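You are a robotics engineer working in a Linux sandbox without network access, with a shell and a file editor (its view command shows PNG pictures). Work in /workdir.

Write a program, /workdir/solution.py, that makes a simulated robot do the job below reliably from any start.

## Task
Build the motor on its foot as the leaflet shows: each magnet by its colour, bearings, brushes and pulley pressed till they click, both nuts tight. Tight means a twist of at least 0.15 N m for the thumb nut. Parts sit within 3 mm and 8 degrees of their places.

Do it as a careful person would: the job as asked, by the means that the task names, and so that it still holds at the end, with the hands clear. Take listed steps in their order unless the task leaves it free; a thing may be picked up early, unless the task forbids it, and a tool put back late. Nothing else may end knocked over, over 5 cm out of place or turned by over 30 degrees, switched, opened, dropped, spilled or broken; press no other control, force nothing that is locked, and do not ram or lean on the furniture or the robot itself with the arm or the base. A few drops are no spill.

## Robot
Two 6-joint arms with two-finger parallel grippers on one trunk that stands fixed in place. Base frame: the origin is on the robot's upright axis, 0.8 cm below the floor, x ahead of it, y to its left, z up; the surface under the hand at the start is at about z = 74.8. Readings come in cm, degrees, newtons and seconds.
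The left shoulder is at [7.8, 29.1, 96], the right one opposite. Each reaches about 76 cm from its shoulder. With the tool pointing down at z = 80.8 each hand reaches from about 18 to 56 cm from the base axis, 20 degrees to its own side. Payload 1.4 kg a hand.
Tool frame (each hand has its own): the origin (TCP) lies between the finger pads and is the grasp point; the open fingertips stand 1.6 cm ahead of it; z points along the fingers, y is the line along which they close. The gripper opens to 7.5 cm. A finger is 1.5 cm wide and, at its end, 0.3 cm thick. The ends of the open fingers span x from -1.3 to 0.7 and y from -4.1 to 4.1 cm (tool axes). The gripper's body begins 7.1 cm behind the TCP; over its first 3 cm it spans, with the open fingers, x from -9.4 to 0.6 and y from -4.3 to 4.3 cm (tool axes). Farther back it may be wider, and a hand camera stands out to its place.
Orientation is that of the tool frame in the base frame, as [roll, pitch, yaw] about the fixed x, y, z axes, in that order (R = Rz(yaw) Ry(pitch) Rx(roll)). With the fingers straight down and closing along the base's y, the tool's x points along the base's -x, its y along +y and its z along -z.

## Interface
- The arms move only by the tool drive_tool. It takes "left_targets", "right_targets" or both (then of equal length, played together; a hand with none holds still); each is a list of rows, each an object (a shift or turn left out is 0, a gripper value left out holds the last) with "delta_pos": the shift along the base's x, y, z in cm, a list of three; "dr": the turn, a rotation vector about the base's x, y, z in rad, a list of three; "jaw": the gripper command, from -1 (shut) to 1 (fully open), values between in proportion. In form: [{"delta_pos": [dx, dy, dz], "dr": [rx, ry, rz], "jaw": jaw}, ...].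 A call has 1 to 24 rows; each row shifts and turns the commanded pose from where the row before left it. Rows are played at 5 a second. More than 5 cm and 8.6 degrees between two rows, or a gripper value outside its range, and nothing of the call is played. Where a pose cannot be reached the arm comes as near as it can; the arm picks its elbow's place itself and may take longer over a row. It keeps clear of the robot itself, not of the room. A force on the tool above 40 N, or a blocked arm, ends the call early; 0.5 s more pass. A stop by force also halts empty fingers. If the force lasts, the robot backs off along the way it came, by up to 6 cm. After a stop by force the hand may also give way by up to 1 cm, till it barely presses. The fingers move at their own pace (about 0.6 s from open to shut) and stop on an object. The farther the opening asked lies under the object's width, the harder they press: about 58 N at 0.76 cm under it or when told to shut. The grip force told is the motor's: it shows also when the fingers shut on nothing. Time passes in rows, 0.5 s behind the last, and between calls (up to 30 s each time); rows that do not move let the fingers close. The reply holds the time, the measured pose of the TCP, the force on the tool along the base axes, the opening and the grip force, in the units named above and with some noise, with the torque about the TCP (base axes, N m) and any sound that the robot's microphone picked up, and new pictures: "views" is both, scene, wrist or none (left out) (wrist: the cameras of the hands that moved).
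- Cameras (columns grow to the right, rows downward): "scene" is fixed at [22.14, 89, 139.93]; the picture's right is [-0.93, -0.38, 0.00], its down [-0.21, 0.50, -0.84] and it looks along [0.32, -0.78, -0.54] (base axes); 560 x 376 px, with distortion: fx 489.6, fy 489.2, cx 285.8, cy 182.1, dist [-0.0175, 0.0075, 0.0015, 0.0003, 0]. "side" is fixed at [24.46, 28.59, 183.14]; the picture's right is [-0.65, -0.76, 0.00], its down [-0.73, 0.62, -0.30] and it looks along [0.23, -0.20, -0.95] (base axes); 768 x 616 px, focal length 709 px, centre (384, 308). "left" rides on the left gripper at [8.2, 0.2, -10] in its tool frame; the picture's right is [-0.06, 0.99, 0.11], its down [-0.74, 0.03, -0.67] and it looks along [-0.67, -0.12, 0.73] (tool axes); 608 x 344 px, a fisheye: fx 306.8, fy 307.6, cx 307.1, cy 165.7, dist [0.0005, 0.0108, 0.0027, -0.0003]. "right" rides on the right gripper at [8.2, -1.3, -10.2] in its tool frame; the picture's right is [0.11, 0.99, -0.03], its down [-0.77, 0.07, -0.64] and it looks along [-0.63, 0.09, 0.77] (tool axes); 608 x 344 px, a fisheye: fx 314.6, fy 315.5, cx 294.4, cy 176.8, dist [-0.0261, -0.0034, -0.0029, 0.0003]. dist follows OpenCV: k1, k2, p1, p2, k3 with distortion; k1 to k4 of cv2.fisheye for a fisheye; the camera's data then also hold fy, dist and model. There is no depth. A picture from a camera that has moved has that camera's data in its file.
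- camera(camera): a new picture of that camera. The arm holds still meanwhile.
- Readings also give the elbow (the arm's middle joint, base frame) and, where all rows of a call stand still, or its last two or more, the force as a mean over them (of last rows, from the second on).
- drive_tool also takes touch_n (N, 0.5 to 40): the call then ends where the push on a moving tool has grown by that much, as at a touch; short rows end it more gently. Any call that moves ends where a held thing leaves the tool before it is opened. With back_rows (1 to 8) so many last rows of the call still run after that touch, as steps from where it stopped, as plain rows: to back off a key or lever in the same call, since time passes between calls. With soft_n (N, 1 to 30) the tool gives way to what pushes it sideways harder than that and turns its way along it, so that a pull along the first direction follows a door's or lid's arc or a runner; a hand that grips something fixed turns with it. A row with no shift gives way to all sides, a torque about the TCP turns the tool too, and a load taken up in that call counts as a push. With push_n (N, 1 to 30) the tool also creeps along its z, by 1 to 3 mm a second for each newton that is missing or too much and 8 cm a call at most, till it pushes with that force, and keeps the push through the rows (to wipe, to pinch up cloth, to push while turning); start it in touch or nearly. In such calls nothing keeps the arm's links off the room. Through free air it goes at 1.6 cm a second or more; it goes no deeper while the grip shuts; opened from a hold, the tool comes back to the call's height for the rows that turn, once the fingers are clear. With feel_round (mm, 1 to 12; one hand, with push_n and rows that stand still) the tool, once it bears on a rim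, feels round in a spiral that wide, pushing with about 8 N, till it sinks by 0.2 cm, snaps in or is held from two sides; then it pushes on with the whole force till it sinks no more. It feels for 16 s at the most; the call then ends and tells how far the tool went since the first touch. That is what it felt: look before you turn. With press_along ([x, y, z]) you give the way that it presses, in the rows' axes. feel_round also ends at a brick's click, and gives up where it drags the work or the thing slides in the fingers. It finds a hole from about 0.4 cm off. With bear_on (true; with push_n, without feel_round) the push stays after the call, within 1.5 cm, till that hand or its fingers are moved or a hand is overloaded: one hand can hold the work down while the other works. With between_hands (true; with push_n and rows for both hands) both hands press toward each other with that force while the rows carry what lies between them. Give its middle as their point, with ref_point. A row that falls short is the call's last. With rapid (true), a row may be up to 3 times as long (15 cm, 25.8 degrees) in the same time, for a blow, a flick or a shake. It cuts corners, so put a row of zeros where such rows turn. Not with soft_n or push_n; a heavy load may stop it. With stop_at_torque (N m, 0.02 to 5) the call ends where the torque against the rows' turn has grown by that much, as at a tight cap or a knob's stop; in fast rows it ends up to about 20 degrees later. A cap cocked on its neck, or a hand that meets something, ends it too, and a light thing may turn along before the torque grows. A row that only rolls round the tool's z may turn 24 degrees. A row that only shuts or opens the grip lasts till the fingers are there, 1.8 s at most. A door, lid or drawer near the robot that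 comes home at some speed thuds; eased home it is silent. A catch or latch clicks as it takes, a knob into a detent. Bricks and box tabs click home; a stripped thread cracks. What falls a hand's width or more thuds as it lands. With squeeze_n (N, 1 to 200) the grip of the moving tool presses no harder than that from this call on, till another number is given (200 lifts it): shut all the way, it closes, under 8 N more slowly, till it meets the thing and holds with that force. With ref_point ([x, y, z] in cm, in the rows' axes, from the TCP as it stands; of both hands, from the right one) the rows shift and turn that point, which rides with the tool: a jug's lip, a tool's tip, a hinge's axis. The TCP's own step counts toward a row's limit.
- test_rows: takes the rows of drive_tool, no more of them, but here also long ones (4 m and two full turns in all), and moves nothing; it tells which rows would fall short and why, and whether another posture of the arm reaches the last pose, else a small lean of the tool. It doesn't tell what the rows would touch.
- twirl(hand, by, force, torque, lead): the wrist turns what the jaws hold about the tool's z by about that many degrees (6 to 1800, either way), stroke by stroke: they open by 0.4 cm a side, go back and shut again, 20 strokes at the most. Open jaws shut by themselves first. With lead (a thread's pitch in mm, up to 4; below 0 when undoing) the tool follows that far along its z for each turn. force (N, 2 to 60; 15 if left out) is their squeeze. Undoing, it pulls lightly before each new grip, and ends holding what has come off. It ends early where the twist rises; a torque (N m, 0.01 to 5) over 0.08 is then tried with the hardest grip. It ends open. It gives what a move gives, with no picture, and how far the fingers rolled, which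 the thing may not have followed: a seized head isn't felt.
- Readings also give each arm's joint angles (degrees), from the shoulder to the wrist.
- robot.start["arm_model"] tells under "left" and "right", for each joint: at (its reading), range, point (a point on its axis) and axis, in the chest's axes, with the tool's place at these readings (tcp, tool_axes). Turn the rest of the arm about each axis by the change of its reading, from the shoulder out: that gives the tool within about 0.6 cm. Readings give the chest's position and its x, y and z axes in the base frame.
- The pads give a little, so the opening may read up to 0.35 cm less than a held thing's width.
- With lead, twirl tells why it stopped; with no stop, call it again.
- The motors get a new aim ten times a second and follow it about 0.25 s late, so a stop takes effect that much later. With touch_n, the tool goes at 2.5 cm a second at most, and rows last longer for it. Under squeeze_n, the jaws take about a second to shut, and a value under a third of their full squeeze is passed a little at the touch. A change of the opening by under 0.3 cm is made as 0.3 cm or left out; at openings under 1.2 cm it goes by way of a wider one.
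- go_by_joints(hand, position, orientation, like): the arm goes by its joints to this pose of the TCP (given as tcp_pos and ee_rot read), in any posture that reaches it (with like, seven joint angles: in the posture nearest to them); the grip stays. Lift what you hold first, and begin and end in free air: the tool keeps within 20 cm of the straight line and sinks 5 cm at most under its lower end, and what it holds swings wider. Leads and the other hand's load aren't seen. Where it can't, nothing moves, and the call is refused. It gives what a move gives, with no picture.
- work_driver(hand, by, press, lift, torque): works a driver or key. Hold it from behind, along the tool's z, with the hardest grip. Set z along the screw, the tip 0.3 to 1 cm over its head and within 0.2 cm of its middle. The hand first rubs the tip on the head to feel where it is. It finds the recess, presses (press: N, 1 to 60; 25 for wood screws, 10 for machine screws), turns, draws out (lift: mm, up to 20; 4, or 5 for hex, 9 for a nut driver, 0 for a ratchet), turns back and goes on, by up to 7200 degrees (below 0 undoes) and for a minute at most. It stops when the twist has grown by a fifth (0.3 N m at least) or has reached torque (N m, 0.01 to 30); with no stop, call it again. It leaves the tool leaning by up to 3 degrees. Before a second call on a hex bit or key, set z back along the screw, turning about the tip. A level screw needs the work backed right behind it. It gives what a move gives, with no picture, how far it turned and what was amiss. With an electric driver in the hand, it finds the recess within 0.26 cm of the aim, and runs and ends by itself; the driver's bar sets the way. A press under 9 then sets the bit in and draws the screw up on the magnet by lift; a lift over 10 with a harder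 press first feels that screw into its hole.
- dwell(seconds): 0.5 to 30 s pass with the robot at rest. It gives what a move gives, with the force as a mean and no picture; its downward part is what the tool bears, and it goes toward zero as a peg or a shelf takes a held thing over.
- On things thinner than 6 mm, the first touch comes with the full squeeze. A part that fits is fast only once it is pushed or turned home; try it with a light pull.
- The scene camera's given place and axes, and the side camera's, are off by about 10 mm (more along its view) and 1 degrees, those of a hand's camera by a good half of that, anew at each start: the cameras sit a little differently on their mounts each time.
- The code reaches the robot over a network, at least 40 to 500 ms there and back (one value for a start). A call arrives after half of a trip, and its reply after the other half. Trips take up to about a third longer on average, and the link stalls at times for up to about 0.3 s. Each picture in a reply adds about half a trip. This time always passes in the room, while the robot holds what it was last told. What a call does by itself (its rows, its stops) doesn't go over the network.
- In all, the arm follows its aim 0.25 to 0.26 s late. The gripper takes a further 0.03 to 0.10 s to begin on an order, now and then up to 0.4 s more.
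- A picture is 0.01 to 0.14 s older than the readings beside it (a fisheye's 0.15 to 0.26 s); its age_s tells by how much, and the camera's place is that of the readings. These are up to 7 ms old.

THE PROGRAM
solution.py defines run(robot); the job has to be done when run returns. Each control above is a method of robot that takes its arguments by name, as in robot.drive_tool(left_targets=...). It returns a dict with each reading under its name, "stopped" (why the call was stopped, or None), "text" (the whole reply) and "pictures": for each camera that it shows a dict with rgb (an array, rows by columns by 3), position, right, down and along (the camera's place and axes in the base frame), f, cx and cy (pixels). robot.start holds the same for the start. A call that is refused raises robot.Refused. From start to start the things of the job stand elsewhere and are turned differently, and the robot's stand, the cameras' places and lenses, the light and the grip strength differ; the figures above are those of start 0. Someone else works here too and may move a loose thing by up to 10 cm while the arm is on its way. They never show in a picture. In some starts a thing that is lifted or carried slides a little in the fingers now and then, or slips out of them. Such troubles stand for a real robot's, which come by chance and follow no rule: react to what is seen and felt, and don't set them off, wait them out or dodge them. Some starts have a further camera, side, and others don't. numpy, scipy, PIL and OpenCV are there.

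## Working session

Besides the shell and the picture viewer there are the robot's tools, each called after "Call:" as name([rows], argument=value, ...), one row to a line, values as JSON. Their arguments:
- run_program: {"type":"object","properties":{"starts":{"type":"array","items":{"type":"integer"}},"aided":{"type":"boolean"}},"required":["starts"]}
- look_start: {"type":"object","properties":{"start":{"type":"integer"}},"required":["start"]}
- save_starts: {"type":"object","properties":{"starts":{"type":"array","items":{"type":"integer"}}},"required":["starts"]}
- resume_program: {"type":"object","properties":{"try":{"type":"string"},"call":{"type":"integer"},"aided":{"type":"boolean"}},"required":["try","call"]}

Start 0 reads:
clock: 0.0
left_tcp_pos: [29.72, 14.83, 99.57]
left_ee_rot: [-179.1, -0.1, 179.1]
left_contact_force: [0.0, 0.4, -0.3]
left_wrist_torque: [0.01, -0.01, 0.04]
left_grip_width: 7.5
left_grip_force: 0.0
left_joint angles: [28.0, 10.2, 0.0, 89.8, 79.6, 89.2, 27.1]
left_elbow: [11.87, 26.89, 122.01]
right_tcp_pos: [30.01, -14.09, 99.52]
right_ee_rot: [179.3, -0.5, -179.2]
right_contact_force: [0.5, 0.8, -0.3]
right_wrist_torque: [0.01, -0.01, 0.02]
right_grip_width: 7.5
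right_grip_force: 0.2
right_joint angles: [28.9, 11.9, 0.0, 88.0, 80.2, 89.1, 28.1]
right_elbow: [12.49, -26.41, 121.8]
chest position: [0.0, -0.02, 95.99]
chest axes: [[1.0, 0.0001, 0.0], [-0.0001, 1.0, 0.0], [0.0, 0.0, 1.0]]
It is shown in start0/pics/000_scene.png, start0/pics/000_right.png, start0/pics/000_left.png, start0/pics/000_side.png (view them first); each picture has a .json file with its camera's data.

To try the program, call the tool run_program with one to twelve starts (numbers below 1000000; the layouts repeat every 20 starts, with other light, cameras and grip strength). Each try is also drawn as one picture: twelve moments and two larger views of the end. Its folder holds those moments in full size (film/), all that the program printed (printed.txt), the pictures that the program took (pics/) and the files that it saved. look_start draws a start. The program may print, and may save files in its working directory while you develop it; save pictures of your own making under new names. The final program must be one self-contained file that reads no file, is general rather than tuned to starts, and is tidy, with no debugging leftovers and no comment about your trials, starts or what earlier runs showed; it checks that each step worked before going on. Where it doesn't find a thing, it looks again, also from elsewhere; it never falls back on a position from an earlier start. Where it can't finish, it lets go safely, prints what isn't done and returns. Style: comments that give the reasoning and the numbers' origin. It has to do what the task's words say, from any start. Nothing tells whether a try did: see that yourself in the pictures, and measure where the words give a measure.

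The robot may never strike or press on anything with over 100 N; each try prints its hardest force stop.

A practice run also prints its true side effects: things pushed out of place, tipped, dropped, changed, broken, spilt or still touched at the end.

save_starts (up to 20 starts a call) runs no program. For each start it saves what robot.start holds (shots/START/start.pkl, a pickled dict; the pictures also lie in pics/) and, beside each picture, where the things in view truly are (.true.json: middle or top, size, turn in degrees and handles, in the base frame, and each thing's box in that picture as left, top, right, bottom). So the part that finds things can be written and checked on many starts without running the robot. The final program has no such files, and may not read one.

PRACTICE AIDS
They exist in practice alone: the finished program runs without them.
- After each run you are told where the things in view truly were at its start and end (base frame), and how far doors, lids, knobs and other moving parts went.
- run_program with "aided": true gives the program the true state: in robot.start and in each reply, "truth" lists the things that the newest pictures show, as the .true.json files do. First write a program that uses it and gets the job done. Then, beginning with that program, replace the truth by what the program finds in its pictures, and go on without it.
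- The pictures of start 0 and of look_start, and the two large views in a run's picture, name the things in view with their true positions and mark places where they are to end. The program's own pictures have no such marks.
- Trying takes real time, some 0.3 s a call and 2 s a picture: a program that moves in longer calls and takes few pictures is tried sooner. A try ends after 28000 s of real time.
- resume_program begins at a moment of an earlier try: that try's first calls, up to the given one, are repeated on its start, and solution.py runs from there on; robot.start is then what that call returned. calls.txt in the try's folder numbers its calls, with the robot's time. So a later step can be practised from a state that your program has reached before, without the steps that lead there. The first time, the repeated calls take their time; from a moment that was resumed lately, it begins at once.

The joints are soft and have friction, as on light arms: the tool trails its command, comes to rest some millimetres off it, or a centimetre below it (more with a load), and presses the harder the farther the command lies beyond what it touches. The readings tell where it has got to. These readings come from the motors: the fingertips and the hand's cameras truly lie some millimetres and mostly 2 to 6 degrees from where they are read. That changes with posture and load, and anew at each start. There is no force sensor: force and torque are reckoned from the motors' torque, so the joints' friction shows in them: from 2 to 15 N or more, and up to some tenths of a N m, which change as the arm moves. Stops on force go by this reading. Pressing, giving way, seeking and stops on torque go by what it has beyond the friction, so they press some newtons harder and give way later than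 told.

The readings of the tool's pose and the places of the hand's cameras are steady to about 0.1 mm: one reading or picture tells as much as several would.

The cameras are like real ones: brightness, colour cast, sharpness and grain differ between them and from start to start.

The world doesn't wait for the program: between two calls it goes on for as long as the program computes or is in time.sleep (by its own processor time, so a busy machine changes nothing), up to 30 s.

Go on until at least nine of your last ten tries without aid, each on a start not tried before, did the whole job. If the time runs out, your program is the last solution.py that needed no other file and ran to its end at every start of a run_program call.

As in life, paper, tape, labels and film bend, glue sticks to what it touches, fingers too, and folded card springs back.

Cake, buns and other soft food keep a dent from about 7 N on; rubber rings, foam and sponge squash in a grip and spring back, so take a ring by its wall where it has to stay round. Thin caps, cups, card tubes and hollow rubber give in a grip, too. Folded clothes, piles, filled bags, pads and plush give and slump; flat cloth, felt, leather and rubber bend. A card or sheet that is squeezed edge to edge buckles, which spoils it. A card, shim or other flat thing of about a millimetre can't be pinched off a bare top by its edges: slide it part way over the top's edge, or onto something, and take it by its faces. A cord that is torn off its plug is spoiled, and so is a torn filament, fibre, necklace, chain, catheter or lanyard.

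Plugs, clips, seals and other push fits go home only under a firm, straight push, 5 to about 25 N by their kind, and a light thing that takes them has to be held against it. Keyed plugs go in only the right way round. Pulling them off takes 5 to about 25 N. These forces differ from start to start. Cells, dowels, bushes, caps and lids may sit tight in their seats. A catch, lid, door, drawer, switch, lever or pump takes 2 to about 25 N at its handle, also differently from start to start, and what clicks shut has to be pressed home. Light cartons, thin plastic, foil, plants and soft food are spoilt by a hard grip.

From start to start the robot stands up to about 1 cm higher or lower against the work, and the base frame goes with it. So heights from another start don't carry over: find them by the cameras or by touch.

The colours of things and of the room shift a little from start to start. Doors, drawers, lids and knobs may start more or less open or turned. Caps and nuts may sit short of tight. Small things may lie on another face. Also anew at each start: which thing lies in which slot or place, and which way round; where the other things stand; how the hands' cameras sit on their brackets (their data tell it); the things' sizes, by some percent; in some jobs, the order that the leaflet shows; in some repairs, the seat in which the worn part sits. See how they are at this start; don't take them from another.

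```bash
cd /workdir; ls -laR . | head -50; cat start0/pics/*.json; nproc; free -g; python3 -c "import cv2, scipy, numpy; print(cv2.__version__, scipy.__version__, numpy.__version__)"
```

```text
.:
total 16
drwxr-xr-x  4 agent agent 4096 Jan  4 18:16 .
drwxr-xr-x 22 root  root  4096 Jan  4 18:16 ..
drwxr-xr-x  2 agent agent 4096 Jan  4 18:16 pics
drwxr-xr-x  3 agent agent 4096 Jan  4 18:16 start0

./pics:
total 8
drwxr-xr-x 2 agent agent 4096 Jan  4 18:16 .
drwxr-xr-x 4 agent agent 4096 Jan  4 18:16 ..

./start0:
total 12
drwxr-xr-x 3 agent agent 4096 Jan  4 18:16 .
drwxr-xr-x 4 agent agent 4096 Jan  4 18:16 ..
drwxr-xr-x 2 agent agent 4096 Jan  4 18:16 pics

./start0/pics:
total 1672
drwxr-xr-x 2 agent agent   4096 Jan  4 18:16 .
drwxr-xr-x 3 agent agent   4096 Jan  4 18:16 ..
-rw-r--r-- 1 agent agent    270 Jan  1  1970 000_left.json
-rw-r--r-- 1 agent agent 271415 Jan  1  1970 000_left.png
-rw-r--r-- 1 agent agent    274 Jan  1  1970 000_right.json
-rw-r--r-- 1 agent agent 265038 Jan  1  1970 000_right.png
-rw-r--r-- 1 agent agent    274 Jan  1  1970 000_scene.json
-rw-r--r-- 1 agent agent 356752 Jan  1  1970 000_scene.png
-rw-r--r-- 1 agent agent    197 Jan  1  1970 000_side.json
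-rw-r--r-- 1 agent agent 784584 Jan  1  1970 000_side.png
{"position": [21.66, 15.5, 109.49], "right": [0.072, 0.9891, -0.1286], "down": [0.7444, 0.0325, 0.667], "along": [0.6638, -0.1438, -0.7339], "f": 306.8, "cx": 307.1, "cy": 165.7, "fy": 307.6, "dist": [0.0005, 0.0108, 0.0027, -0.0003], "model": "fisheye", "age_s": 0.189}{"position": [21.85, -15.65, 109.84], "right": [-0.1255, 0.9912, 0.0437], "down": [0.7735, 0.0702, 0.6299], "along": [0.6213, 0.1128, -0.7754], "f": 314.6, "cx": 294.4, "cy": 176.8, "fy": 315.5, "dist": [-0.0261, -0.0034, -0.0029, 0.0003], "model": "fisheye", "age_s": 0.16}{"position": [22.14, 89.0, 139.93], "right": [-0.9253, -0.3792, 0.0], "down": [-0.2062, 0.5031, -0.8393], "along": [0.3183, -0.7766, -0.5437], "f": 489.6, "cx": 285.8, "cy": 182.1, "fy": 489.2, "dist": [-0.0175, 0.0075, 0.0015, 0.0003, 0], "model": "radial", "age_s": 0.039}{"position": [24.46, 28.59, 183.14], "right": [-0.6477, -0.7619, 0.0], "down": [-0.7256, 0.6168, -0.3049], "along": [0.2323, -0.1975, -0.9524], "f": 709.3, "cx": 384.0, "cy": 308.0, "age_s": 0.037}2
               total        used        free      shared  buff/cache   available
Mem:               3           0           3           0           0           3
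Swap:              0           0           0
4.12.0 1.16.1 2.3.5
```

View /workdir/start0/pics/000_scene.png

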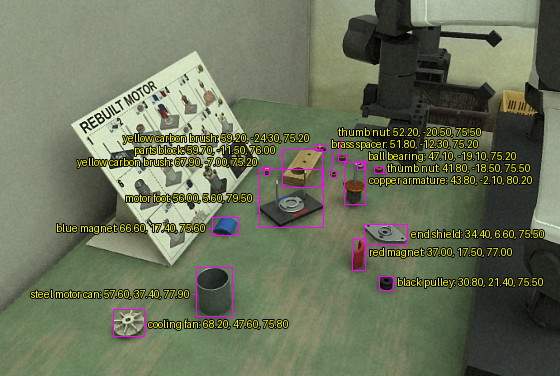

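View /workdir/start0/pics/000_right.png

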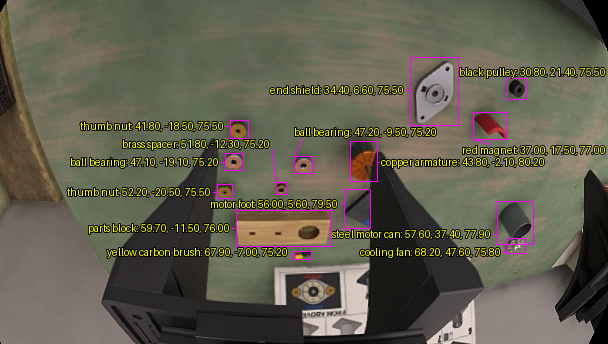

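View /workdir/start0/pics/000_left.png

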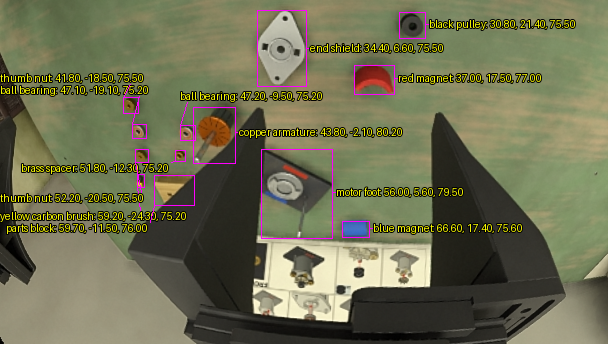

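View /workdir/start0/pics/000_side.png

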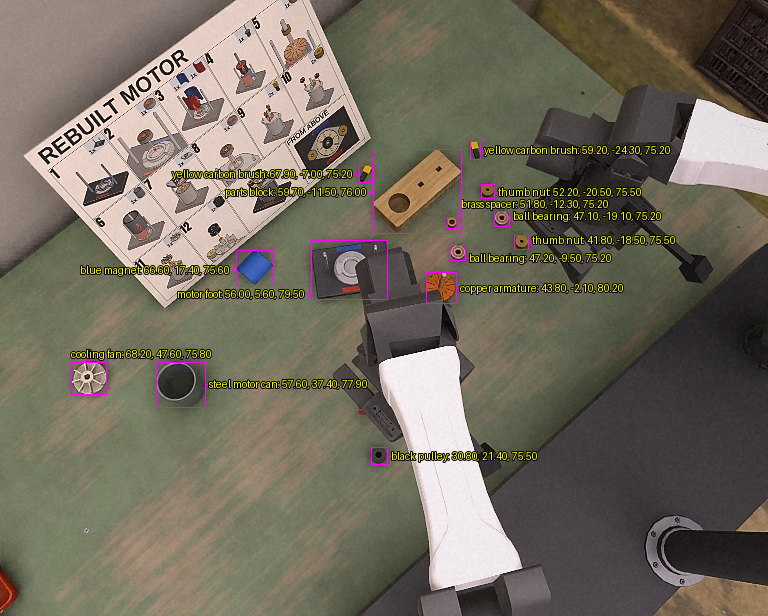

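Call:
save_starts(starts=[0,1,2,3,4,5,6,7,8,9,10,11,12,13,14,15,16,17,18,19])

```text
shots/0: start.pkl, pics/000_scene.true.json, pics/000_right.true.json, pics/000_left.true.json, pics/000_side.true.json
shots/1: start.pkl, pics/000_scene.true.json, pics/000_right.true.json, pics/000_left.true.json, pics/000_side.true.json
shots/2: start.pkl, pics/000_scene.true.json, pics/000_right.true.json, pics/000_left.true.json, pics/000_side.true.json
shots/3: start.pkl, pics/000_scene.true.json, pics/000_right.true.json, pics/000_left.true.json, pics/000_side.true.json
shots/4: start.pkl, pics/000_scene.true.json, pics/000_right.true.json, pics/000_left.true.json, pics/000_side.true.json
shots/5: start.pkl, pics/000_scene.true.json, pics/000_right.true.json, pics/000_left.true.json, pics/000_side.true.json
shots/6: start.pkl, pics/000_scene.true.json, pics/000_right.true.json, pics/000_left.true.json, pics/000_side.true.json
shots/7: start.pkl, pics/000_scene.true.json, pics/000_right.true.json, pics/000_left.true.json, pics/000_side.true.json
shots/8: start.pkl, pics/000_scene.true.json, pics/000_right.true.json, pics/000_left.true.json, pics/000_side.true.json
shots/9: start.pkl, pics/000_scene.true.json, pics/000_right.true.json, pics/000_left.true.json, pics/000_side.true.json
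shots/10: start.pkl, pics/000_scene.true.json, pics/000_right.true.json, pics/000_left.true.json, pics/000_side.true.json
shots/11: start.pkl, pics/000_scene.true.json, pics/000_right.true.json, pics/000_left.true.json, pics/000_side.true.json
shots/12: start.pkl, pics/000_scene.true.json, pics/000_right.true.json, pics/000_left.true.json, pics/000_side.true.json
shots/13: start.pkl, pics/000_scene.true.json, pics/000_right.true.json, pics/000_left.true.json, pics/000_side.true.json
shots/14: start.pkl, pics/000_scene.true.json, pics/000_right.true.json, pics/000_left.true.json, pics/000_side.true.json
shots/15: start.pkl, pics/000_scene.true.json, pics/000_right.true.json, pics/000_left.true.json, pics/000_side.true.json
shots/16: start.pkl, pics/000_scene.true.json, pics/000_right.true.json, pics/000_left.true.json, pics/000_side.true.json
shots/17: start.pkl, pics/000_scene.true.json, pics/000_right.true.json, pics/000_left.true.json, pics/000_side.true.json
shots/18: start.pkl, pics/000_scene.true.json, pics/000_right.true.json, pics/000_left.true.json, pics/000_side.true.json
shots/19: start.pkl, pics/000_scene.true.json, pics/000_right.true.json, pics/000_left.true.json, pics/000_side.true.json
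```

```bash
cd /workdir; ls shots/0 shots/0/pics; cat shots/0/pics/000_side.true.json; echo; python3 -c "
import pickle
d=pickle.load(open('shots/0/start.pkl','rb'))
for k,v in d.items():
    if k=='pictures':
        for c,p in v.items(): print(c,{a:(b if a!='rgb' else b.shape) for a,b in p.items()})
    else: print(k,repr(v))
"; pip list 2>/dev/null; which gcc g++ cc clang
```

```text
shots/0:
pics
start.pkl

shots/0/pics:
000_left.json
000_left.png
000_left.true.json
000_right.json
000_right.png
000_right.true.json
000_scene.json
000_scene.png
000_scene.true.json
000_side.json
000_side.png
000_side.true.json
{"time_s": 0.0, "things": [{"name": "motor foot", "centre": [56.0, 5.6, 79.5], "size": [12.2, 8.3, 9.4], "yaw": -121.0, "tilt": 0, "foot_top_z": [74.8, 84.2], "box": [311, 240, 387, 299]}, {"name": "copper armature", "centre": [43.8, -2.1, 80.2], "size": [4.6, 4.6, 10.8], "yaw": 1.0, "tilt": 0, "foot_top_z": [74.8, 85.6], "box": [426, 272, 456, 303]}, {"name": "brass spacer", "centre": [51.8, -12.3, 75.2], "size": [1.6, 1.6, 0.8], "yaw": -32.0, "tilt": 0, "foot_top_z": [74.8, 75.6], "box": [447, 217, 457, 228]}, {"name": "steel motor can", "centre": [57.6, 37.4, 77.9], "size": [5.7, 5.7, 6.1], "yaw": -99.0, "tilt": 0, "foot_top_z": [74.8, 80.9], "box": [156, 362, 205, 407]}, {"name": "end shield", "centre": [34.4, 6.6, 75.5], "size": [9.5, 5.7, 1.3], "yaw": -11.0, "tilt": 0, "foot_top_z": [74.8, 76.1]}, {"name": "cooling fan", "centre": [68.2, 47.6, 75.8], "size": [4.9, 4.9, 2.0], "yaw": 114.0, "tilt": 0, "foot_top_z": [74.8, 76.8], "box": [71, 362, 106, 394]}, {"name": "ball bearing", "centre": [47.2, -9.5, 75.2], "size": [2.4, 2.4, 0.8], "yaw": -47.0, "tilt": 0, "foot_top_z": [74.8, 75.6], "box": [450, 245, 465, 260]}, {"name": "red magnet", "centre": [37.0, 17.5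, 77.0], "size": [4.3, 1.5, 4.3], "yaw": -90.0, "tilt": 0, "foot_top_z": [74.8, 79.2]}, {"name": "blue magnet", "centre": [66.6, 17.4, 75.6], "size": [4.3, 1.5, 4.3], "yaw": 10.0, "tilt": 90, "foot_top_z": [74.8, 76.3], "box": [236, 250, 273, 285]}, {"name": "ball bearing", "centre": [47.1, -19.1, 75.2], "size": [2.4, 2.4, 0.8], "yaw": -102.0, "tilt": 0, "foot_top_z": [74.8, 75.6], "box": [494, 211, 509, 226]}, {"name": "yellow carbon brush", "centre": [67.9, -7.0, 75.2], "size": [1.2, 0.8, 2.9], "yaw": 21.0, "tilt": 90, "foot_top_z": [74.8, 75.6], "box": [359, 165, 372, 182]}, {"name": "yellow carbon brush", "centre": [59.2, -24.3, 75.2], "size": [1.2, 0.8, 2.9], "yaw": 62.0, "tilt": 90, "foot_top_z": [74.8, 75.6], "box": [470, 141, 480, 159]}, {"name": "thumb nut", "centre": [52.2, -20.5, 75.5], "size": [2.2, 2.2, 1.3], "yaw": -167.0, "tilt": 0, "foot_top_z": [74.8, 76.1], "box": [481, 184, 494, 198]}, {"name": "thumb nut", "centre": [41.8, -18.5, 75.5], "size": [2.2, 2.2, 1.3], "yaw": 65.0, "tilt": 0, "foot_top_z": [74.8, 76.1], "box": [514, 235, 528, 249]}, {"name": "black pulley", "centre": [30.8, 21.4, 75.5], "size": [2.4, 2.4, 1.4], "yaw": -92.0, "tilt": 0, "foot_top_z": [74.8, 76.2], "box": [371, 447, 387, 464]}, {"name": "parts block", "centre": [59.7, -11.5, 76.0], "size": [14.8, 5.9, 2.4], "yaw": -87.0, "tilt": 0, "foot_top_z": [74.8, 77.2], "box": [373, 149, 461, 233]}]}
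stopped None
text 'clock: 0.0\nleft_tcp_pos: [29.72, 14.83, 99.57]\nleft_ee_rot: [-179.1, -0.1, 179.1]\nleft_contact_force: [0.0, 0.4, -0.3]\nleft_wrist_torque: [0.01, -0.01, 0.04]\nleft_grip_width: 7.5\nleft_grip_force: 0.0\nleft_joint angles: [28.0, 10.2, 0.0, 89.8, 79.6, 89.2, 27.1]\nleft_elbow: [11.87, 26.89, 122.01]\nright_tcp_pos: [30.01, -14.09, 99.52]\nright_ee_rot: [179.3, -0.5, -179.2]\nright_contact_force: [0.5, 0.8, -0.3]\nright_wrist_torque: [0.01, -0.01, 0.02]\nright_grip_width: 7.5\nright_grip_force: 0.2\nright_joint angles: [28.9, 11.9, 0.0, 88.0, 80.2, 89.1, 28.1]\nright_elbow: [12.49, -26.41, 121.8]\nchest position: [0.0, -0.02, 95.99]\nchest axes: [[1.0, 0.0001, 0.0], [-0.0001, 1.0, 0.0], [0.0, 0.0, 1.0]]'
clock 0.0
left_tcp_pos [29.72, 14.83, 99.57]
left_ee_rot [-179.1, -0.1, 179.1]
left_contact_force [0.0, 0.4, -0.3]
left_wrist_torque [0.01, -0.01, 0.04]
left_grip_width 7.5
left_grip_force 0.0
left_joint angles [28.0, 10.2, 0.0, 89.8, 79.6, 89.2, 27.1]
left_elbow [11.87, 26.89, 122.01]
right_tcp_pos [30.01, -14.09, 99.52]
right_ee_rot [179.3, -0.5, -179.2]
right_contact_force [0.5, 0.8, -0.3]
right_wrist_torque [0.01, -0.01, 0.02]
right_grip_width 7.5
right_grip_force 0.2
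right_joint angles [28.9, 11.9, 0.0, 88.0, 80.2, 89.1, 28.1]
right_elbow [12.49, -26.41, 121.8]
chest position [0.0, -0.02, 95.99]
chest axes [[1.0, 0.0001, 0.0], [-0.0001, 1.0, 0.0], [0.0, 0.0, 1.0]]
scene {'position': array([ 22.14,  89.  , 139.93]), 'right': array([-0.9253, -0.3792,  0.    ]), 'down': array([-0.2062,  0.5031, -0.8393]), 'along': array([ 0.3183, -0.7766, -0.5437]), 'f': 489.6, 'cx': 285.8, 'cy': 182.1, 'fy': 489.2, 'dist': array([-0.0175,  0.0075,  0.0015,  0.0003,  0.    ]), 'model': 'radial', 'age_s': 0.039, 'rgb': (376, 560, 3)}
right {'position': array([ 21.85, -15.65, 109.84]), 'right': array([-0.1255,  0.9912,  0.0437]), 'down': array([0.7735, 0.0702, 0.6299]), 'along': array([ 0.6213,  0.1128, -0.7754]), 'f': 314.6, 'cx': 294.4, 'cy': 176.8, 'fy': 315.5, 'dist': array([-0.0261, -0.0034, -0.0029,  0.0003]), 'model': 'fisheye', 'age_s': 0.16, 'rgb': (344, 608, 3)}
left {'position': array([ 21.66,  15.5 , 109.49]), 'right': array([ 0.072 ,  0.9891, -0.1286]), 'down': array([0.7444, 0.0325, 0.667 ]), 'along': array([ 0.6638, -0.1438, -0.7339]), 'f': 306.8, 'cx': 307.1, 'cy': 165.7, 'fy': 307.6, 'dist': array([ 0.0005,  0.0108,  0.0027, -0.0003]), 'model': 'fisheye', 'age_s': 0.189, 'rgb': (344, 608, 3)}
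side {'position': array([ 24.46,  28.59, 183.14]), 'right': array([-0.6477, -0.7619,  0.    ]), 'down': array([-0.7256,  0.6168, -0.3049]), 'along': array([ 0.2323, -0.1975, -0.9524]), 'f': 709.3, 'cx': 384.0, 'cy': 308.0, 'age_s': 0.037, 'rgb': (616, 768, 3)}
arm_model {'left': {'at': [28.0, 10.24, 0.0, 89.84, 79.64, 89.16, 27.14], 'range': [[-148.0, 173.0], [-88.0, 118.0], [0.0, 0.0], [2.0, 175.0], [-88.0, 88.0], [2.0, 178.0], [-118.0, 118.0]], 'point': [[6.0, 30.0, -4.09], [7.76, 29.06, 0.0], [7.76, 29.06, 0.0], [11.91, 26.86, 25.98], [34.14, 15.04, 27.6], [37.66, 13.17, 20.22], [34.16, 14.97, 16.67]], 'axis': [[0.0, 0.0, -1.0], [0.4694, 0.883, 0.0], [0.0, 0.0, 0.0], [0.4694, 0.883, 0.0], [0.4694, 0.883, 0.0], [0.883, -0.4694, 0.0049], [0.0026, 0.0152, 0.9999]], 'slides': [False, False, False, False, False, False, False], 'tcp': [29.73, 14.84, 3.58], 'tool_axes': [[-0.9999, 0.015, 0.0023], [0.015, 0.9998, -0.0153], [-0.0026, -0.0152, -0.9999]]}, 'right': {'at': [28.91, 11.91, 0.0, 88.02, 80.18, 89.12, 28.07], 'range': [[-148.0, 173.0], [-88.0, 118.0], [0.0, 0.0], [2.0, 175.0], [-88.0, 88.0], [2.0, 178.0], [-118.0, 118.0]], 'point': [[6.0, -30.0, -4.09], [7.75, -29.03, 0.0], [7.75, -29.03, 0.0], [12.52, -26.4, 25.83], [34.55, -14.23, 27.52], [38.0, -12.33, 20.11], [34.51, -14.19, 16.59]], 'axis': [[0.0, 0.0, 1.0], [-0.4835, 0.8754, 0.0], [0.0, 0.0, 0.0], [-0.4835, 0.8754, 0.0], [-0.4835, 0.8754, 0.0], [-0.8754, -0.4835, 0.0019], [-0.0091, 0.0125, -0.9999]], 'slides': [False, False, False, False, False, False, False], 'tcp': [29.99, -14.1, 3.53], 'tool_axes': [[-0.9999, -0.0147, 0.0089], [-0.0146, 0.9998, 0.0127], [-0.0091, 0.0125, -0.9999]]}}which: no gcc in (/usr/local/sbin:/usr/local/bin:/usr/sbin:/usr/bin:/sbin:/bin)
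which: no g++ in (/usr/local/sbin:/usr/local/bin:/usr/sbin:/usr/bin:/sbin:/bin)
which: no cc in (/usr/local/sbin:/usr/local/bin:/usr/sbin:/usr/bin:/sbin:/bin)
which: no clang in (/usr/local/sbin:/usr/local/bin:/usr/sbin:/usr/bin:/sbin:/bin)
```

```bash
cd /workdir; python3 -c "
import pkgutil
print(sorted(m.name for m in pkgutil.iter_modules() if 'site-packages' in str(m.module_finder) or 'dist-packages' in str(m.module_finder)))
"; python3 --version
cat > tr.py <<'E'
import json,glob,pickle
def truth(s):
    out=[]
    for f in sorted(glob.glob(f'/workdir/shots/{s}/pics/*.true.json')):
        for t in json.load(open(f))['things']:
            if not any(o['name']==t['name'] and o['centre']==t['centre'] for o in out): out.append(t)
    return sorted(out,key=lambda t:t['name'])
if __name__=='__main__':
    names={}
    for s in range(20):
        for t in truth(s): names.setdefault(t['name'],[]).append((s,t))
    for n,l in names.items():
        print(n)
        print('  '+' | '.join(f"{s}:{t['centre'][0]:.0f},{t['centre'][1]:.0f} y{t['yaw']:.0f} t{t['tilt']}" for s,t in l))
        print('  sizes',sorted(set(tuple(t['size']) for s,t in l)))
    print([ (s,'side' in pickle.load(open(f'shots/{s}/start.pkl','rb'))['pictures']) for s in range(20)])
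E
python3 tr.py
```

```text
['OpenGL', 'PIL', 'absl', 'etils', 'fsspec', 'glfw', 'importlib_resources', 'mujoco', 'numpy', 'scipy', 'typing_extensions', 'zipp']
Python 3.13.15
ball bearing
  0:47,-10 y-47 t0 | 0:47,-19 y-102 t0 | 1:38,-13 y-141 t0 | 1:49,-33 y49 t0 | 2:44,-21 y-28 t0 | 2:31,-30 y3 t0 | 3:48,1 y-177 t0 | 3:39,1 y139 t0 | 4:35,1 y-107 t0 | 4:48,-10 y-115 t0 | 5:48,-12 y-97 t0 | 5:50,-18 y143 t0 | 6:39,4 y58 t0 | 6:27,-0 y63 t0 | 7:30,-7 y132 t0 | 7:37,-22 y-65 t0 | 8:52,-20 y-180 t0 | 8:32,-15 y-75 t0 | 9:48,-17 y92 t0 | 9:42,-23 y51 t0 | 10:38,11 y112 t0 | 10:55,6 y-177 t0 | 11:49,-11 y-155 t0 | 11:46,-20 y-93 t0 | 12:54,-17 y156 t0 | 12:48,-22 y-19 t0 | 13:40,13 y-13 t0 | 13:43,-11 y59 t0 | 14:38,-2 y-152 t0 | 14:51,-25 y7 t0 | 15:50,-22 y-82 t0 | 15:42,-24 y-18 t0 | 16:49,-25 y157 t0 | 16:35,-28 y-65 t0 | 17:42,-4 y-38 t0 | 17:37,14 y-118 t0 | 18:44,9 y158 t0 | 18:44,22 y112 t0 | 19:47,-18 y-5 t0 | 19:34,-28 y-33 t0
  sizes [(2.2, 2.2, 0.7), (2.3, 2.3, 0.8), (2.4, 2.4, 0.8), (2.5, 2.5, 0.8), (2.6, 2.6, 0.9)]
black pulley
  0:31,21 y-92 t0 | 1:51,10 y-120 t0 | 2:44,34 y142 t0 | 3:40,35 y-28 t0 | 4:39,13 y160 t0 | 5:55,-35 y-80 t0 | 6:30,45 y160 t0 | 7:43,31 y118 t0 | 8:41,4 y54 t0 | 9:51,19 y-134 t0 | 10:62,58 y4 t0 | 11:29,24 y-80 t0 | 12:40,-12 y-104 t0 | 13:41,26 y-95 t0 | 14:41,-21 y-24 t0 | 15:56,36 y164 t0 | 16:67,37 y11 t0 | 17:45,27 y-70 t0 | 18:46,41 y-4 t0 | 19:45,8 y44 t0
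  sizes [(2.2, 2.2, 1.3), (2.3, 2.3, 1.3), (2.3, 2.3, 1.4), (2.4, 2.4, 1.4), (2.5, 2.5, 1.4), (2.5, 2.5, 1.5), (2.6, 2.6, 1.5)]
blue magnet
  0:67,17 y10 t90 | 1:42,-41 y-70 t90 | 2:46,19 y-139 t90 | 3:48,35 y89 t90 | 4:43,33 y100 t90 | 5:58,38 y65 t90 | 6:60,31 y-129 t90 | 7:44,-28 y-110 t90 | 8:59,24 y37 t90 | 9:67,6 y111 t90 | 10:53,33 y81 t90 | 11:42,30 y42 t90 | 12:68,30 y62 t90 | 13:39,57 y9 t90 | 14:58,24 y162 t90 | 15:38,28 y-17 t90 | 16:54,5 y-103 t90 | 17:56,24 y-67 t90 | 18:43,48 y96 t90 | 19:65,18 y102 t90
  sizes [(4.1, 1.4, 4.1), (4.2, 1.5, 4.3), (4.3, 1.5, 4.3), (4.3, 1.5, 4.4), (4.4, 1.5, 4.4), (4.4, 1.5, 4.5), (4.5, 1.5, 4.5), (4.5, 1.6, 4.5), (4.6, 1.6, 4.6), (4.6, 1.6, 4.7), (4.7, 1.6, 4.7)]
brass spacer
  0:52,-12 y-32 t0 | 1:36,-39 y-147 t0 | 2:62,39 y-130 t0 | 3:30,-10 y-18 t0 | 4:32,-14 y146 t0 | 5:46,-7 y-150 t0 | 6:54,30 y173 t0 | 7:62,-32 y116 t0 | 8:53,9 y-103 t0 | 9:49,-2 y154 t0 | 10:64,25 y-23 t0 | 11:43,3 y43 t0 | 12:33,23 y-59 t0 | 13:38,-6 y127 t0 | 14:64,-8 y-136 t0 | 15:41,-12 y-159 t0 | 16:51,-45 y85 t0 | 17:36,-23 y169 t0 | 18:49,-1 y-6 t0 | 19:49,-34 y119 t0
  sizes [(1.5, 1.5, 0.7), (1.5, 1.5, 0.8), (1.6, 1.6, 0.8), (1.7, 1.7, 0.8), (1.7, 1.7, 0.9)]
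cooling fan
  0:68,48 y114 t0 | 1:60,25 y-93 t0 | 2:57,-36 y17 t0 | 3:29,21 y28 t0 | 4:36,40 y-42 t0 | 5:40,-5 y163 t0 | 6:34,36 y-73 t0 | 7:42,18 y3 t0 | 8:52,-40 y-138 t0 | 9:31,15 y-74 t0 | 10:33,26 y23 t0 | 11:36,-8 y-71 t0 | 12:51,2 y53 t0 | 13:35,50 y-88 t0 | 14:60,16 y109 t0 | 15:38,36 y-82 t0 | 16:61,12 y58 t0 | 17:53,34 y-161 t0 | 18:45,68 y19 t0 | 19:38,-35 y138 t0
  sizes [(4.7, 4.7, 1.8), (4.7, 4.7, 1.9), (4.8, 4.8, 1.9), (4.9, 4.9, 2.0), (5.0, 5.0, 2.0), (5.1, 5.1, 2.0), (5.2, 5.2, 2.1), (5.3, 5.3, 2.1)]
copper armature
  0:44,-2 y1 t0 | 1:38,-29 y-38 t0 | 2:40,-13 y43 t0 | 3:34,7 y-161 t0 | 4:49,3 y-55 t0 | 5:64,2 y172 t0 | 6:67,5 y155 t0 | 7:42,-9 y-23 t0 | 8:45,-15 y80 t0 | 9:37,-7 y141 t0 | 10:42,-7 y178 t0 | 11:35,-2 y-85 t0 | 12:48,-7 y-7 t0 | 13:51,-26 y-125 t0 | 14:29,-2 y-129 t0 | 15:61,20 y-14 t0 | 16:37,-4 y94 t0 | 17:38,5 y121 t0 | 18:38,4 y159 t0 | 19:53,-47 y-30 t0
  sizes [(4.4, 4.4, 10.1), (4.4, 4.4, 10.2), (4.5, 4.5, 10.5), (4.6, 4.6, 10.8), (4.7, 4.7, 10.8), (4.7, 4.7, 10.9), (4.7, 4.7, 11.0), (4.8, 4.8, 11.1), (4.8, 4.8, 11.2), (4.9, 4.9, 11.4), (5.0, 5.0, 11.5), (5.0, 5.0, 11.6)]
end shield
  0:34,7 y-11 t0 | 1:64,7 y-54 t0 | 2:37,13 y-119 t0 | 3:59,40 y115 t0 | 4:62,27 y-114 t0 | 5:36,10 y-24 t0 | 6:54,45 y-133 t0 | 7:51,36 y-89 t0 | 8:45,15 y-83 t0 | 9:58,12 y100 t0 | 10:31,38 y120 t0 | 11:45,56 y138 t0 | 12:43,24 y-167 t0 | 13:50,37 y-66 t0 | 14:33,12 y106 t0 | 15:35,-7 y73 t0 | 16:68,8 y92 t0 | 17:67,45 y-1 t0 | 18:37,17 y-102 t0 | 19:55,16 y-55 t0
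  sizes [(8.9, 5.4, 1.2), (9.0, 5.4, 1.2), (9.3, 5.6, 1.3), (9.5, 5.7, 1.3), (9.5, 5.8, 1.3), (9.6, 5.8, 1.3), (9.7, 5.8, 1.3), (9.7, 5.9, 1.3), (9.8, 5.9, 1.3), (9.9, 6.0, 1.3), (10.0, 6.1, 1.4), (10.1, 6.1, 1.4), (10.2, 6.2, 1.4), (10.3, 6.2, 1.4)]
motor foot
  0:56,6 y-121 t0 | 1:55,-9 y-102 t0 | 2:54,-6 y-179 t0 | 3:56,14 y25 t0 | 4:52,16 y-85 t0 | 5:58,-8 y-93 t0 | 6:51,13 y-122 t0 | 7:55,4 y-88 t0 | 8:57,-6 y-126 t0 | 9:58,-3 y-100 t0 | 10:50,16 y-154 t0 | 11:49,16 y-1 t0 | 12:62,12 y-15 t0 | 13:58,15 y-10 t0 | 14:58,1 y-43 t0 | 15:54,0 y-56 t0 | 16:52,-8 y105 t0 | 17:53,5 y95 t0 | 18:53,26 y16 t0 | 19:57,-7 y-121 t0
  sizes [(11.5, 7.8, 8.9), (11.6, 7.9, 8.9), (12.0, 8.1, 9.2), (12.2, 8.3, 9.4), (12.3, 8.3, 9.5), (12.4, 8.4, 9.5), (12.4, 8.4, 9.6), (12.5, 8.4, 9.6), (12.5, 8.5, 9.6), (12.6, 8.5, 9.7), (12.7, 8.6, 9.7), (12.7, 8.6, 9.8), (12.8, 8.6, 9.8), (13.0, 8.8, 10.0), (13.1, 8.9, 10.0), (13.2, 8.9, 10.1), (13.2, 9.0, 10.2)]
parts block
  0:60,-12 y-87 t0 | 1:61,-28 y-100 t0 | 4:59,-7 y-71 t0 | 5:54,-23 y-138 t0 | 6:58,-8 y84 t180 | 7:58,-19 y-95 t0 | 9:64,-20 y-86 t0 | 12:64,-12 y-77 t0 | 14:51,-13 y-96 t0 | 15:59,-17 y-84 t0 | 16:58,-24 y-64 t0 | 18:55,11 y-76 t0 | 19:55,-30 y-92 t0
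  sizes [(14.0, 5.6, 2.2), (14.1, 5.6, 2.3), (14.8, 5.9, 2.4), (14.9, 6.0, 2.4), (15.1, 6.0, 2.4), (15.2, 6.1, 2.4), (15.4, 6.2, 2.5), (15.7, 6.3, 2.5), (15.8, 6.3, 2.5), (16.0, 6.4, 2.6)]
red magnet
  0:37,18 y-90 t0 | 1:64,-10 y-59 t90 | 2:54,5 y-69 t0 | 3:40,55 y-147 t90 | 4:48,-16 y43 t90 | 5:69,11 y-85 t90 | 6:45,28 y-107 t90 | 7:37,8 y113 t90 | 8:61,36 y126 t90 | 9:47,7 y-148 t90 | 10:43,64 y-34 t90 | 11:36,18 y-124 t90 | 12:57,1 y-17 t90 | 13:61,30 y-31 t90 | 14:49,20 y-32 t90 | 15:44,22 y-49 t90 | 16:40,8 y-176 t90 | 17:65,22 y176 t90 | 18:54,-15 y76 t90 | 19:39,37 y10 t90
  sizes [(4.1, 1.4, 4.1), (4.2, 1.5, 4.3), (4.3, 1.5, 4.3), (4.3, 1.5, 4.4), (4.4, 1.5, 4.4), (4.4, 1.5, 4.5), (4.5, 1.5, 4.5), (4.5, 1.6, 4.5), (4.6, 1.6, 4.6), (4.6, 1.6, 4.7), (4.7, 1.6, 4.7)]
steel motor can
  0:58,37 y-99 t0 | 1:43,-5 y-51 t0 | 2:50,30 y-7 t0 | 3:54,27 y11 t0 | 4:58,38 y117 t0 | 5:51,19 y160 t0 | 6:65,15 y98 t0 | 7:66,27 y66 t0 | 8:41,32 y-108 t0 | 9:62,24 y-85 t0 | 10:52,40 y51 t0 | 11:51,37 y-136 t0 | 12:51,37 y-94 t0 | 13:39,37 y-111 t0 | 14:62,40 y32 t0 | 15:34,19 y105 t0 | 16:43,33 y146 t0 | 17:32,20 y155 t0 | 18:35,29 y137 t0 | 19:60,39 y146 t0
  sizes [(5.4, 5.4, 5.8), (5.6, 5.6, 6.0), (5.7, 5.7, 6.1), (5.8, 5.8, 6.1), (5.8, 5.8, 6.2), (5.9, 5.9, 6.3), (6.0, 6.0, 6.4), (6.1, 6.1, 6.5), (6.2, 6.2, 6.6)]
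thumb nut
  0:52,-20 y-167 t0 | 0:42,-18 y65 t0 | 1:34,-35 y80 t0 | 1:39,5 y130 t0 | 2:42,-4 y-98 t0 | 2:63,-40 y180 t0 | 3:42,29 y87 t0 | 3:58,-6 y-80 t0 | 4:35,-6 y67 t0 | 4:45,51 y44 t0 | 5:53,29 y-46 t0 | 5:52,-40 y-62 t0 | 6:54,-25 y58 t0 | 6:57,-30 y-13 t0 | 7:55,19 y-46 t0 | 7:47,-11 y-88 t0 | 8:50,-27 y113 t0 | 8:64,8 y138 t0 | 9:46,-33 y143 t0 | 9:51,-31 y46 t0 | 10:48,-0 y-148 t0 | 10:59,-11 y105 t0 | 11:32,35 y135 t0 | 11:42,-22 y-179 t0 | 12:45,14 y-162 t0 | 12:37,37 y-146 t0 | 13:51,-6 y-105 t0 | 13:62,-18 y-91 t0 | 14:43,31 y-119 t0 | 14:39,-7 y129 t0 | 15:46,-9 y1 t0 | 15:42,-1 y165 t0 | 16:38,-40 y41 t0 | 16:33,-10 y-118 t0 | 17:46,-13 y10 t0 | 17:52,-19 y77 t0 | 18:56,36 y119 t0 | 18:54,-2 y-25 t0 | 19:46,-29 y-95 t0 | 19:75,9 y119 t0
  sizes [(2.0, 2.0, 1.2), (2.1, 2.1, 1.2), (2.1, 2.1, 1.3), (2.2, 2.2, 1.3), (2.3, 2.3, 1.3), (2.3, 2.3, 1.4)]
yellow carbon brush
  0:68,-7 y21 t90 | 0:59,-24 y62 t90 | 1:61,-24 y-130 t90 | 1:60,-33 y80 t0 | 2:61,-24 y129 t0 | 2:64,-27 y-44 t0 | 3:44,6 y41 t90 | 3:71,-3 y109 t0 | 4:63,11 y75 t90 | 4:61,-12 y106 t0 | 5:65,-21 y-56 t90 | 5:69,-26 y73 t90 | 6:66,-11 y-22 t90 | 6:64,-19 y126 t90 | 7:57,-7 y-147 t90 | 7:58,-24 y85 t0 | 8:55,-33 y-138 t90 | 8:67,-35 y140 t90 | 9:57,-23 y-110 t90 | 9:70,-19 y-34 t90 | 10:69,19 y-63 t90 | 10:68,10 y-68 t90 | 11:65,3 y70 t90 | 11:56,-10 y-12 t90 | 12:63,-8 y72 t90 | 12:65,-17 y100 t0 | 13:64,3 y172 t90 | 13:68,-10 y-28 t90 | 14:61,-12 y75 t90 | 14:52,-10 y-119 t90 | 15:59,-12 y-42 t90 | 15:60,-22 y96 t0 | 16:59,-25 y116 t0 | 16:61,-29 y110 t0 | 17:68,-10 y-18 t90 | 17:60,-19 y101 t0 | 18:61,14 y10 t90 | 18:63,11 y-58 t90 | 19:50,-4 y12 t90 | 19:55,-35 y93 t0
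  sizes [(1.1, 0.7, 2.7), (1.1, 0.8, 2.8), (1.2, 0.8, 2.9), (1.2, 0.8, 3.0), (1.3, 0.8, 3.1), (1.3, 0.9, 3.1), (1.3, 0.9, 3.2)]
scrap tray
  2:51,64 y-83 t0
  sizes [(11.1, 8.5, 2.5)]
[(0, True), (1, True), (2, True), (3, True), (4, True), (5, True), (6, True), (7, True), (8, True), (9, True), (10, True), (11, True), (12, True), (13, True), (14, True), (15, True), (16, True), (17, True), (18, True), (19, True)]
```

```bash
cd /workdir; python3 -c "
import cv2,numpy as np,pickle
d=pickle.load(open('shots/0/start.pkl','rb'))
im=d['pictures']['side']['rgb'][:,:,::-1]
src=np.float32([[24,156],[283,-45],[370,140],[165,307]])
dst=np.float32([[0,0],[1400,0],[1400,1000],[0,1000]])
cv2.imwrite('/tmp/a.png',cv2.warpPerspective(im,cv2.getPerspectiveTransform(src,dst),(1400,1000),flags=cv2.INTER_CUBIC))
"
```

```text
(no output)
```

View /tmp/a.png

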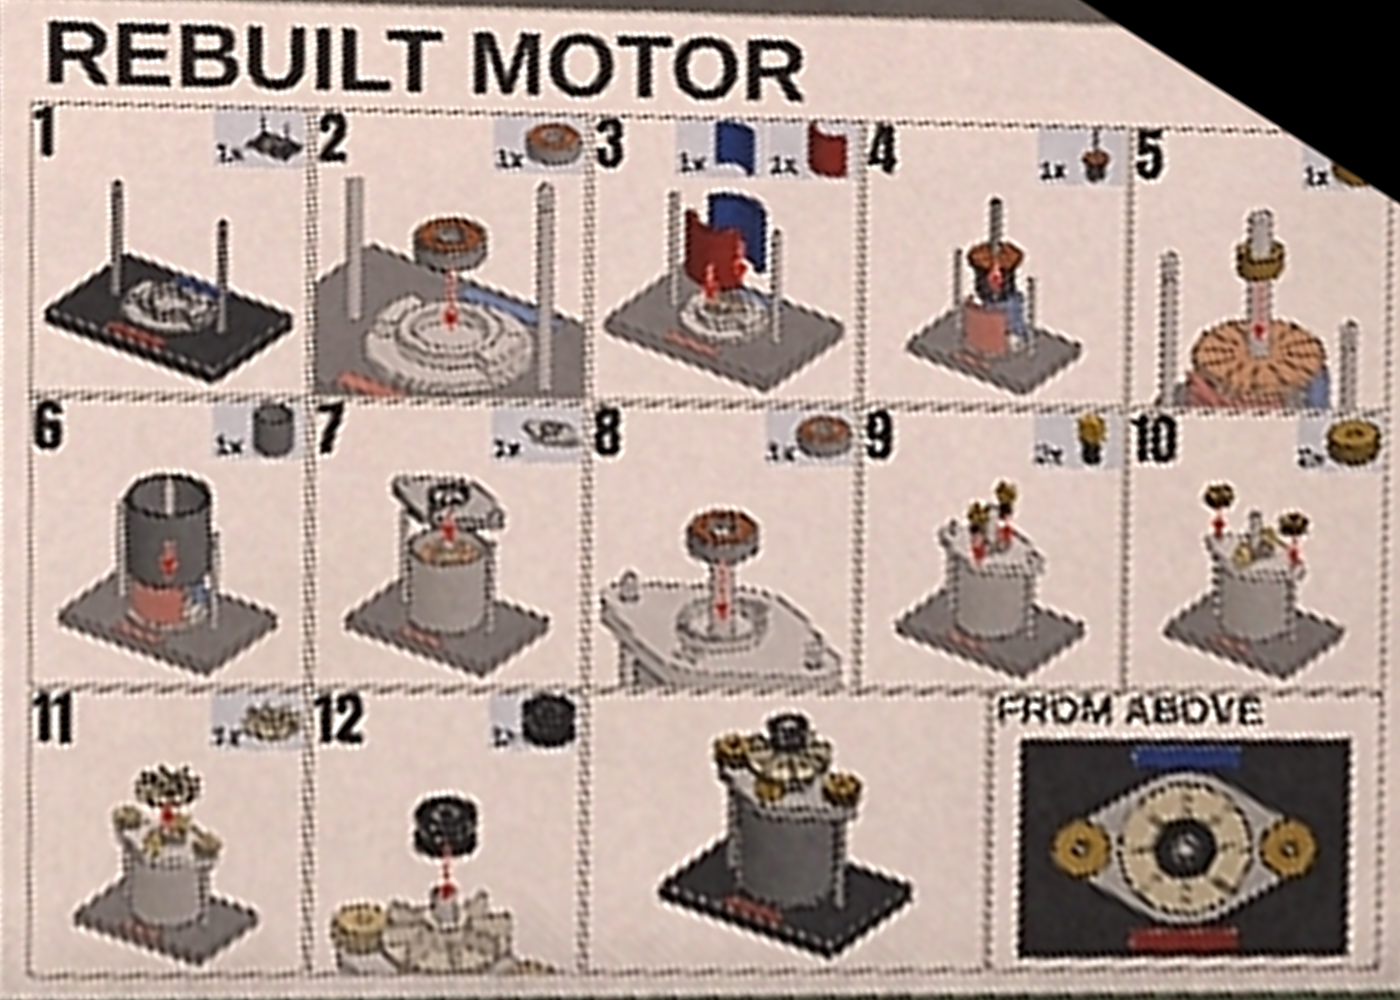

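```bash
cd /workdir; python3 -c "
import cv2,numpy as np,pickle
for k in range(2):
  ims=[]
  for s in range(1+k*6,7+k*6):
    d=pickle.load(open(f'shots/{s}/start.pkl','rb'))
    im=d['pictures']['side']['rgb'][:,:,::-1].copy()
    cv2.putText(im,str(s),(10,600),0,1,(0,255,255),2)
    ims.append(cv2.resize(im,(640,513),interpolation=cv2.INTER_AREA))
  cv2.imwrite(f'/tmp/a{k}.png',np.vstack([np.hstack(ims[:3]),np.hstack(ims[3:])]))
for s in range(20):
    d=pickle.load(open(f'shots/{s}/start.pkl','rb'))
    print(s,[(c,p['position'].round().tolist(),p['rgb'].shape[:2],round(p['f'])) for c,p in d['pictures'].items()])
"
```

```text
0 [('scene', [22.0, 89.0, 140.0], (376, 560), 490), ('right', [22.0, -16.0, 110.0], (344, 608), 315), ('left', [22.0, 16.0, 109.0], (344, 608), 307), ('side', [24.0, 29.0, 183.0], (616, 768), 709)]
1 [('scene', [36.0, 53.0, 161.0], (376, 560), 443), ('right', [18.0, -31.0, 108.0], (344, 608), 310), ('left', [22.0, 39.0, 108.0], (344, 608), 290), ('side', [67.0, -11.0, 179.0], (616, 768), 727)]
2 [('scene', [29.0, -73.0, 160.0], (376, 560), 444), ('right', [17.0, -50.0, 110.0], (344, 608), 318), ('left', [20.0, 44.0, 110.0], (344, 608), 289), ('side', [2.0, -18.0, 221.0], (616, 768), 846)]
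3 [('scene', [93.0, -48.0, 149.0], (376, 560), 433), ('right', [22.0, -41.0, 109.0], (344, 608), 317), ('left', [21.0, 28.0, 108.0], (344, 608), 291), ('side', [25.0, 27.0, 185.0], (616, 768), 846)]
4 [('scene', [77.0, -50.0, 186.0], (376, 560), 493), ('right', [19.0, -5.0, 110.0], (344, 608), 288), ('left', [24.0, 24.0, 109.0], (344, 608), 267), ('side', [23.0, 22.0, 177.0], (616, 768), 774)]
5 [('scene', [30.0, 74.0, 141.0], (376, 560), 417), ('right', [22.0, -15.0, 108.0], (344, 608), 296), ('left', [21.0, 17.0, 112.0], (344, 608), 286), ('side', [59.0, -3.0, 182.0], (616, 768), 846)]
6 [('scene', [19.0, 89.0, 143.0], (376, 560), 440), ('right', [23.0, -12.0, 108.0], (344, 608), 292), ('left', [26.0, 22.0, 108.0], (344, 608), 292), ('side', [40.0, 18.0, 186.0], (616, 768), 732)]
7 [('scene', [-1.0, 108.0, 162.0], (376, 560), 498), ('right', [23.0, -13.0, 110.0], (344, 608), 282), ('left', [22.0, 16.0, 110.0], (344, 608), 306), ('side', [56.0, -2.0, 185.0], (616, 768), 725)]
8 [('scene', [82.0, 66.0, 145.0], (376, 560), 396), ('right', [16.0, -49.0, 110.0], (344, 608), 292), ('left', [20.0, 44.0, 110.0], (344, 608), 292), ('side', [9.0, 8.0, 184.0], (616, 768), 635)]
9 [('scene', [76.0, -46.0, 157.0], (376, 560), 435), ('right', [24.0, -24.0, 109.0], (344, 608), 299), ('left', [20.0, 43.0, 109.0], (344, 608), 288), ('side', [30.0, 8.0, 180.0], (616, 768), 733)]
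10 [('scene', [39.0, -49.0, 144.0], (376, 560), 444), ('right', [19.0, -5.0, 109.0], (344, 608), 311), ('left', [22.0, 27.0, 109.0], (344, 608), 294), ('side', [17.0, 27.0, 180.0], (616, 768), 746)]
11 [('scene', [72.0, -66.0, 146.0], (376, 560), 518), ('right', [21.0, -41.0, 111.0], (344, 608), 276), ('left', [22.0, 26.0, 108.0], (344, 608), 290), ('side', [22.0, -6.0, 189.0], (616, 768), 750)]
12 [('scene', [83.0, -56.0, 133.0], (376, 560), 455), ('right', [22.0, -12.0, 108.0], (344, 608), 283), ('left', [21.0, 16.0, 108.0], (344, 608), 294), ('side', [28.0, 28.0, 171.0], (616, 768), 603)]
13 [('scene', [69.0, 81.0, 155.0], (376, 560), 416), ('right', [21.0, -42.0, 109.0], (344, 608), 277), ('left', [23.0, 26.0, 112.0], (344, 608), 317), ('side', [20.0, 23.0, 188.0], (616, 768), 624)]
14 [('scene', [45.0, -70.0, 158.0], (376, 560), 449), ('right', [20.0, -44.0, 110.0], (344, 608), 301), ('left', [15.0, 50.0, 110.0], (344, 608), 282), ('side', [14.0, -10.0, 186.0], (616, 768), 706)]
15 [('scene', [28.0, 64.0, 154.0], (376, 560), 382), ('right', [26.0, -25.0, 109.0], (344, 608), 314), ('left', [18.0, 8.0, 109.0], (344, 608), 297), ('side', [19.0, 6.0, 175.0], (616, 768), 771)]
16 [('scene', [54.0, -113.0, 155.0], (376, 560), 498), ('right', [24.0, -23.0, 110.0], (344, 608), 316), ('left', [22.0, 41.0, 109.0], (344, 608), 310), ('side', [17.0, 17.0, 182.0], (616, 768), 674)]
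17 [('scene', [66.0, -68.0, 163.0], (376, 560), 503), ('right', [20.0, -45.0, 108.0], (344, 608), 300), ('left', [17.0, 49.0, 108.0], (344, 608), 300), ('side', [8.0, 98.0, 111.0], (616, 768), 742)]
18 [('scene', [81.0, -67.0, 187.0], (376, 560), 488), ('right', [31.0, -31.0, 99.0], (344, 608), 300), ('left', [23.0, 36.0, 110.0], (344, 608), 324), ('side', [5.0, 24.0, 223.0], (616, 768), 846)]
19 [('scene', [33.0, 68.0, 155.0], (376, 560), 389), ('right', [26.0, -28.0, 109.0], (344, 608), 288), ('left', [21.0, 44.0, 112.0], (344, 608), 279), ('side', [38.0, 26.0, 219.0], (616, 768), 780)]
```

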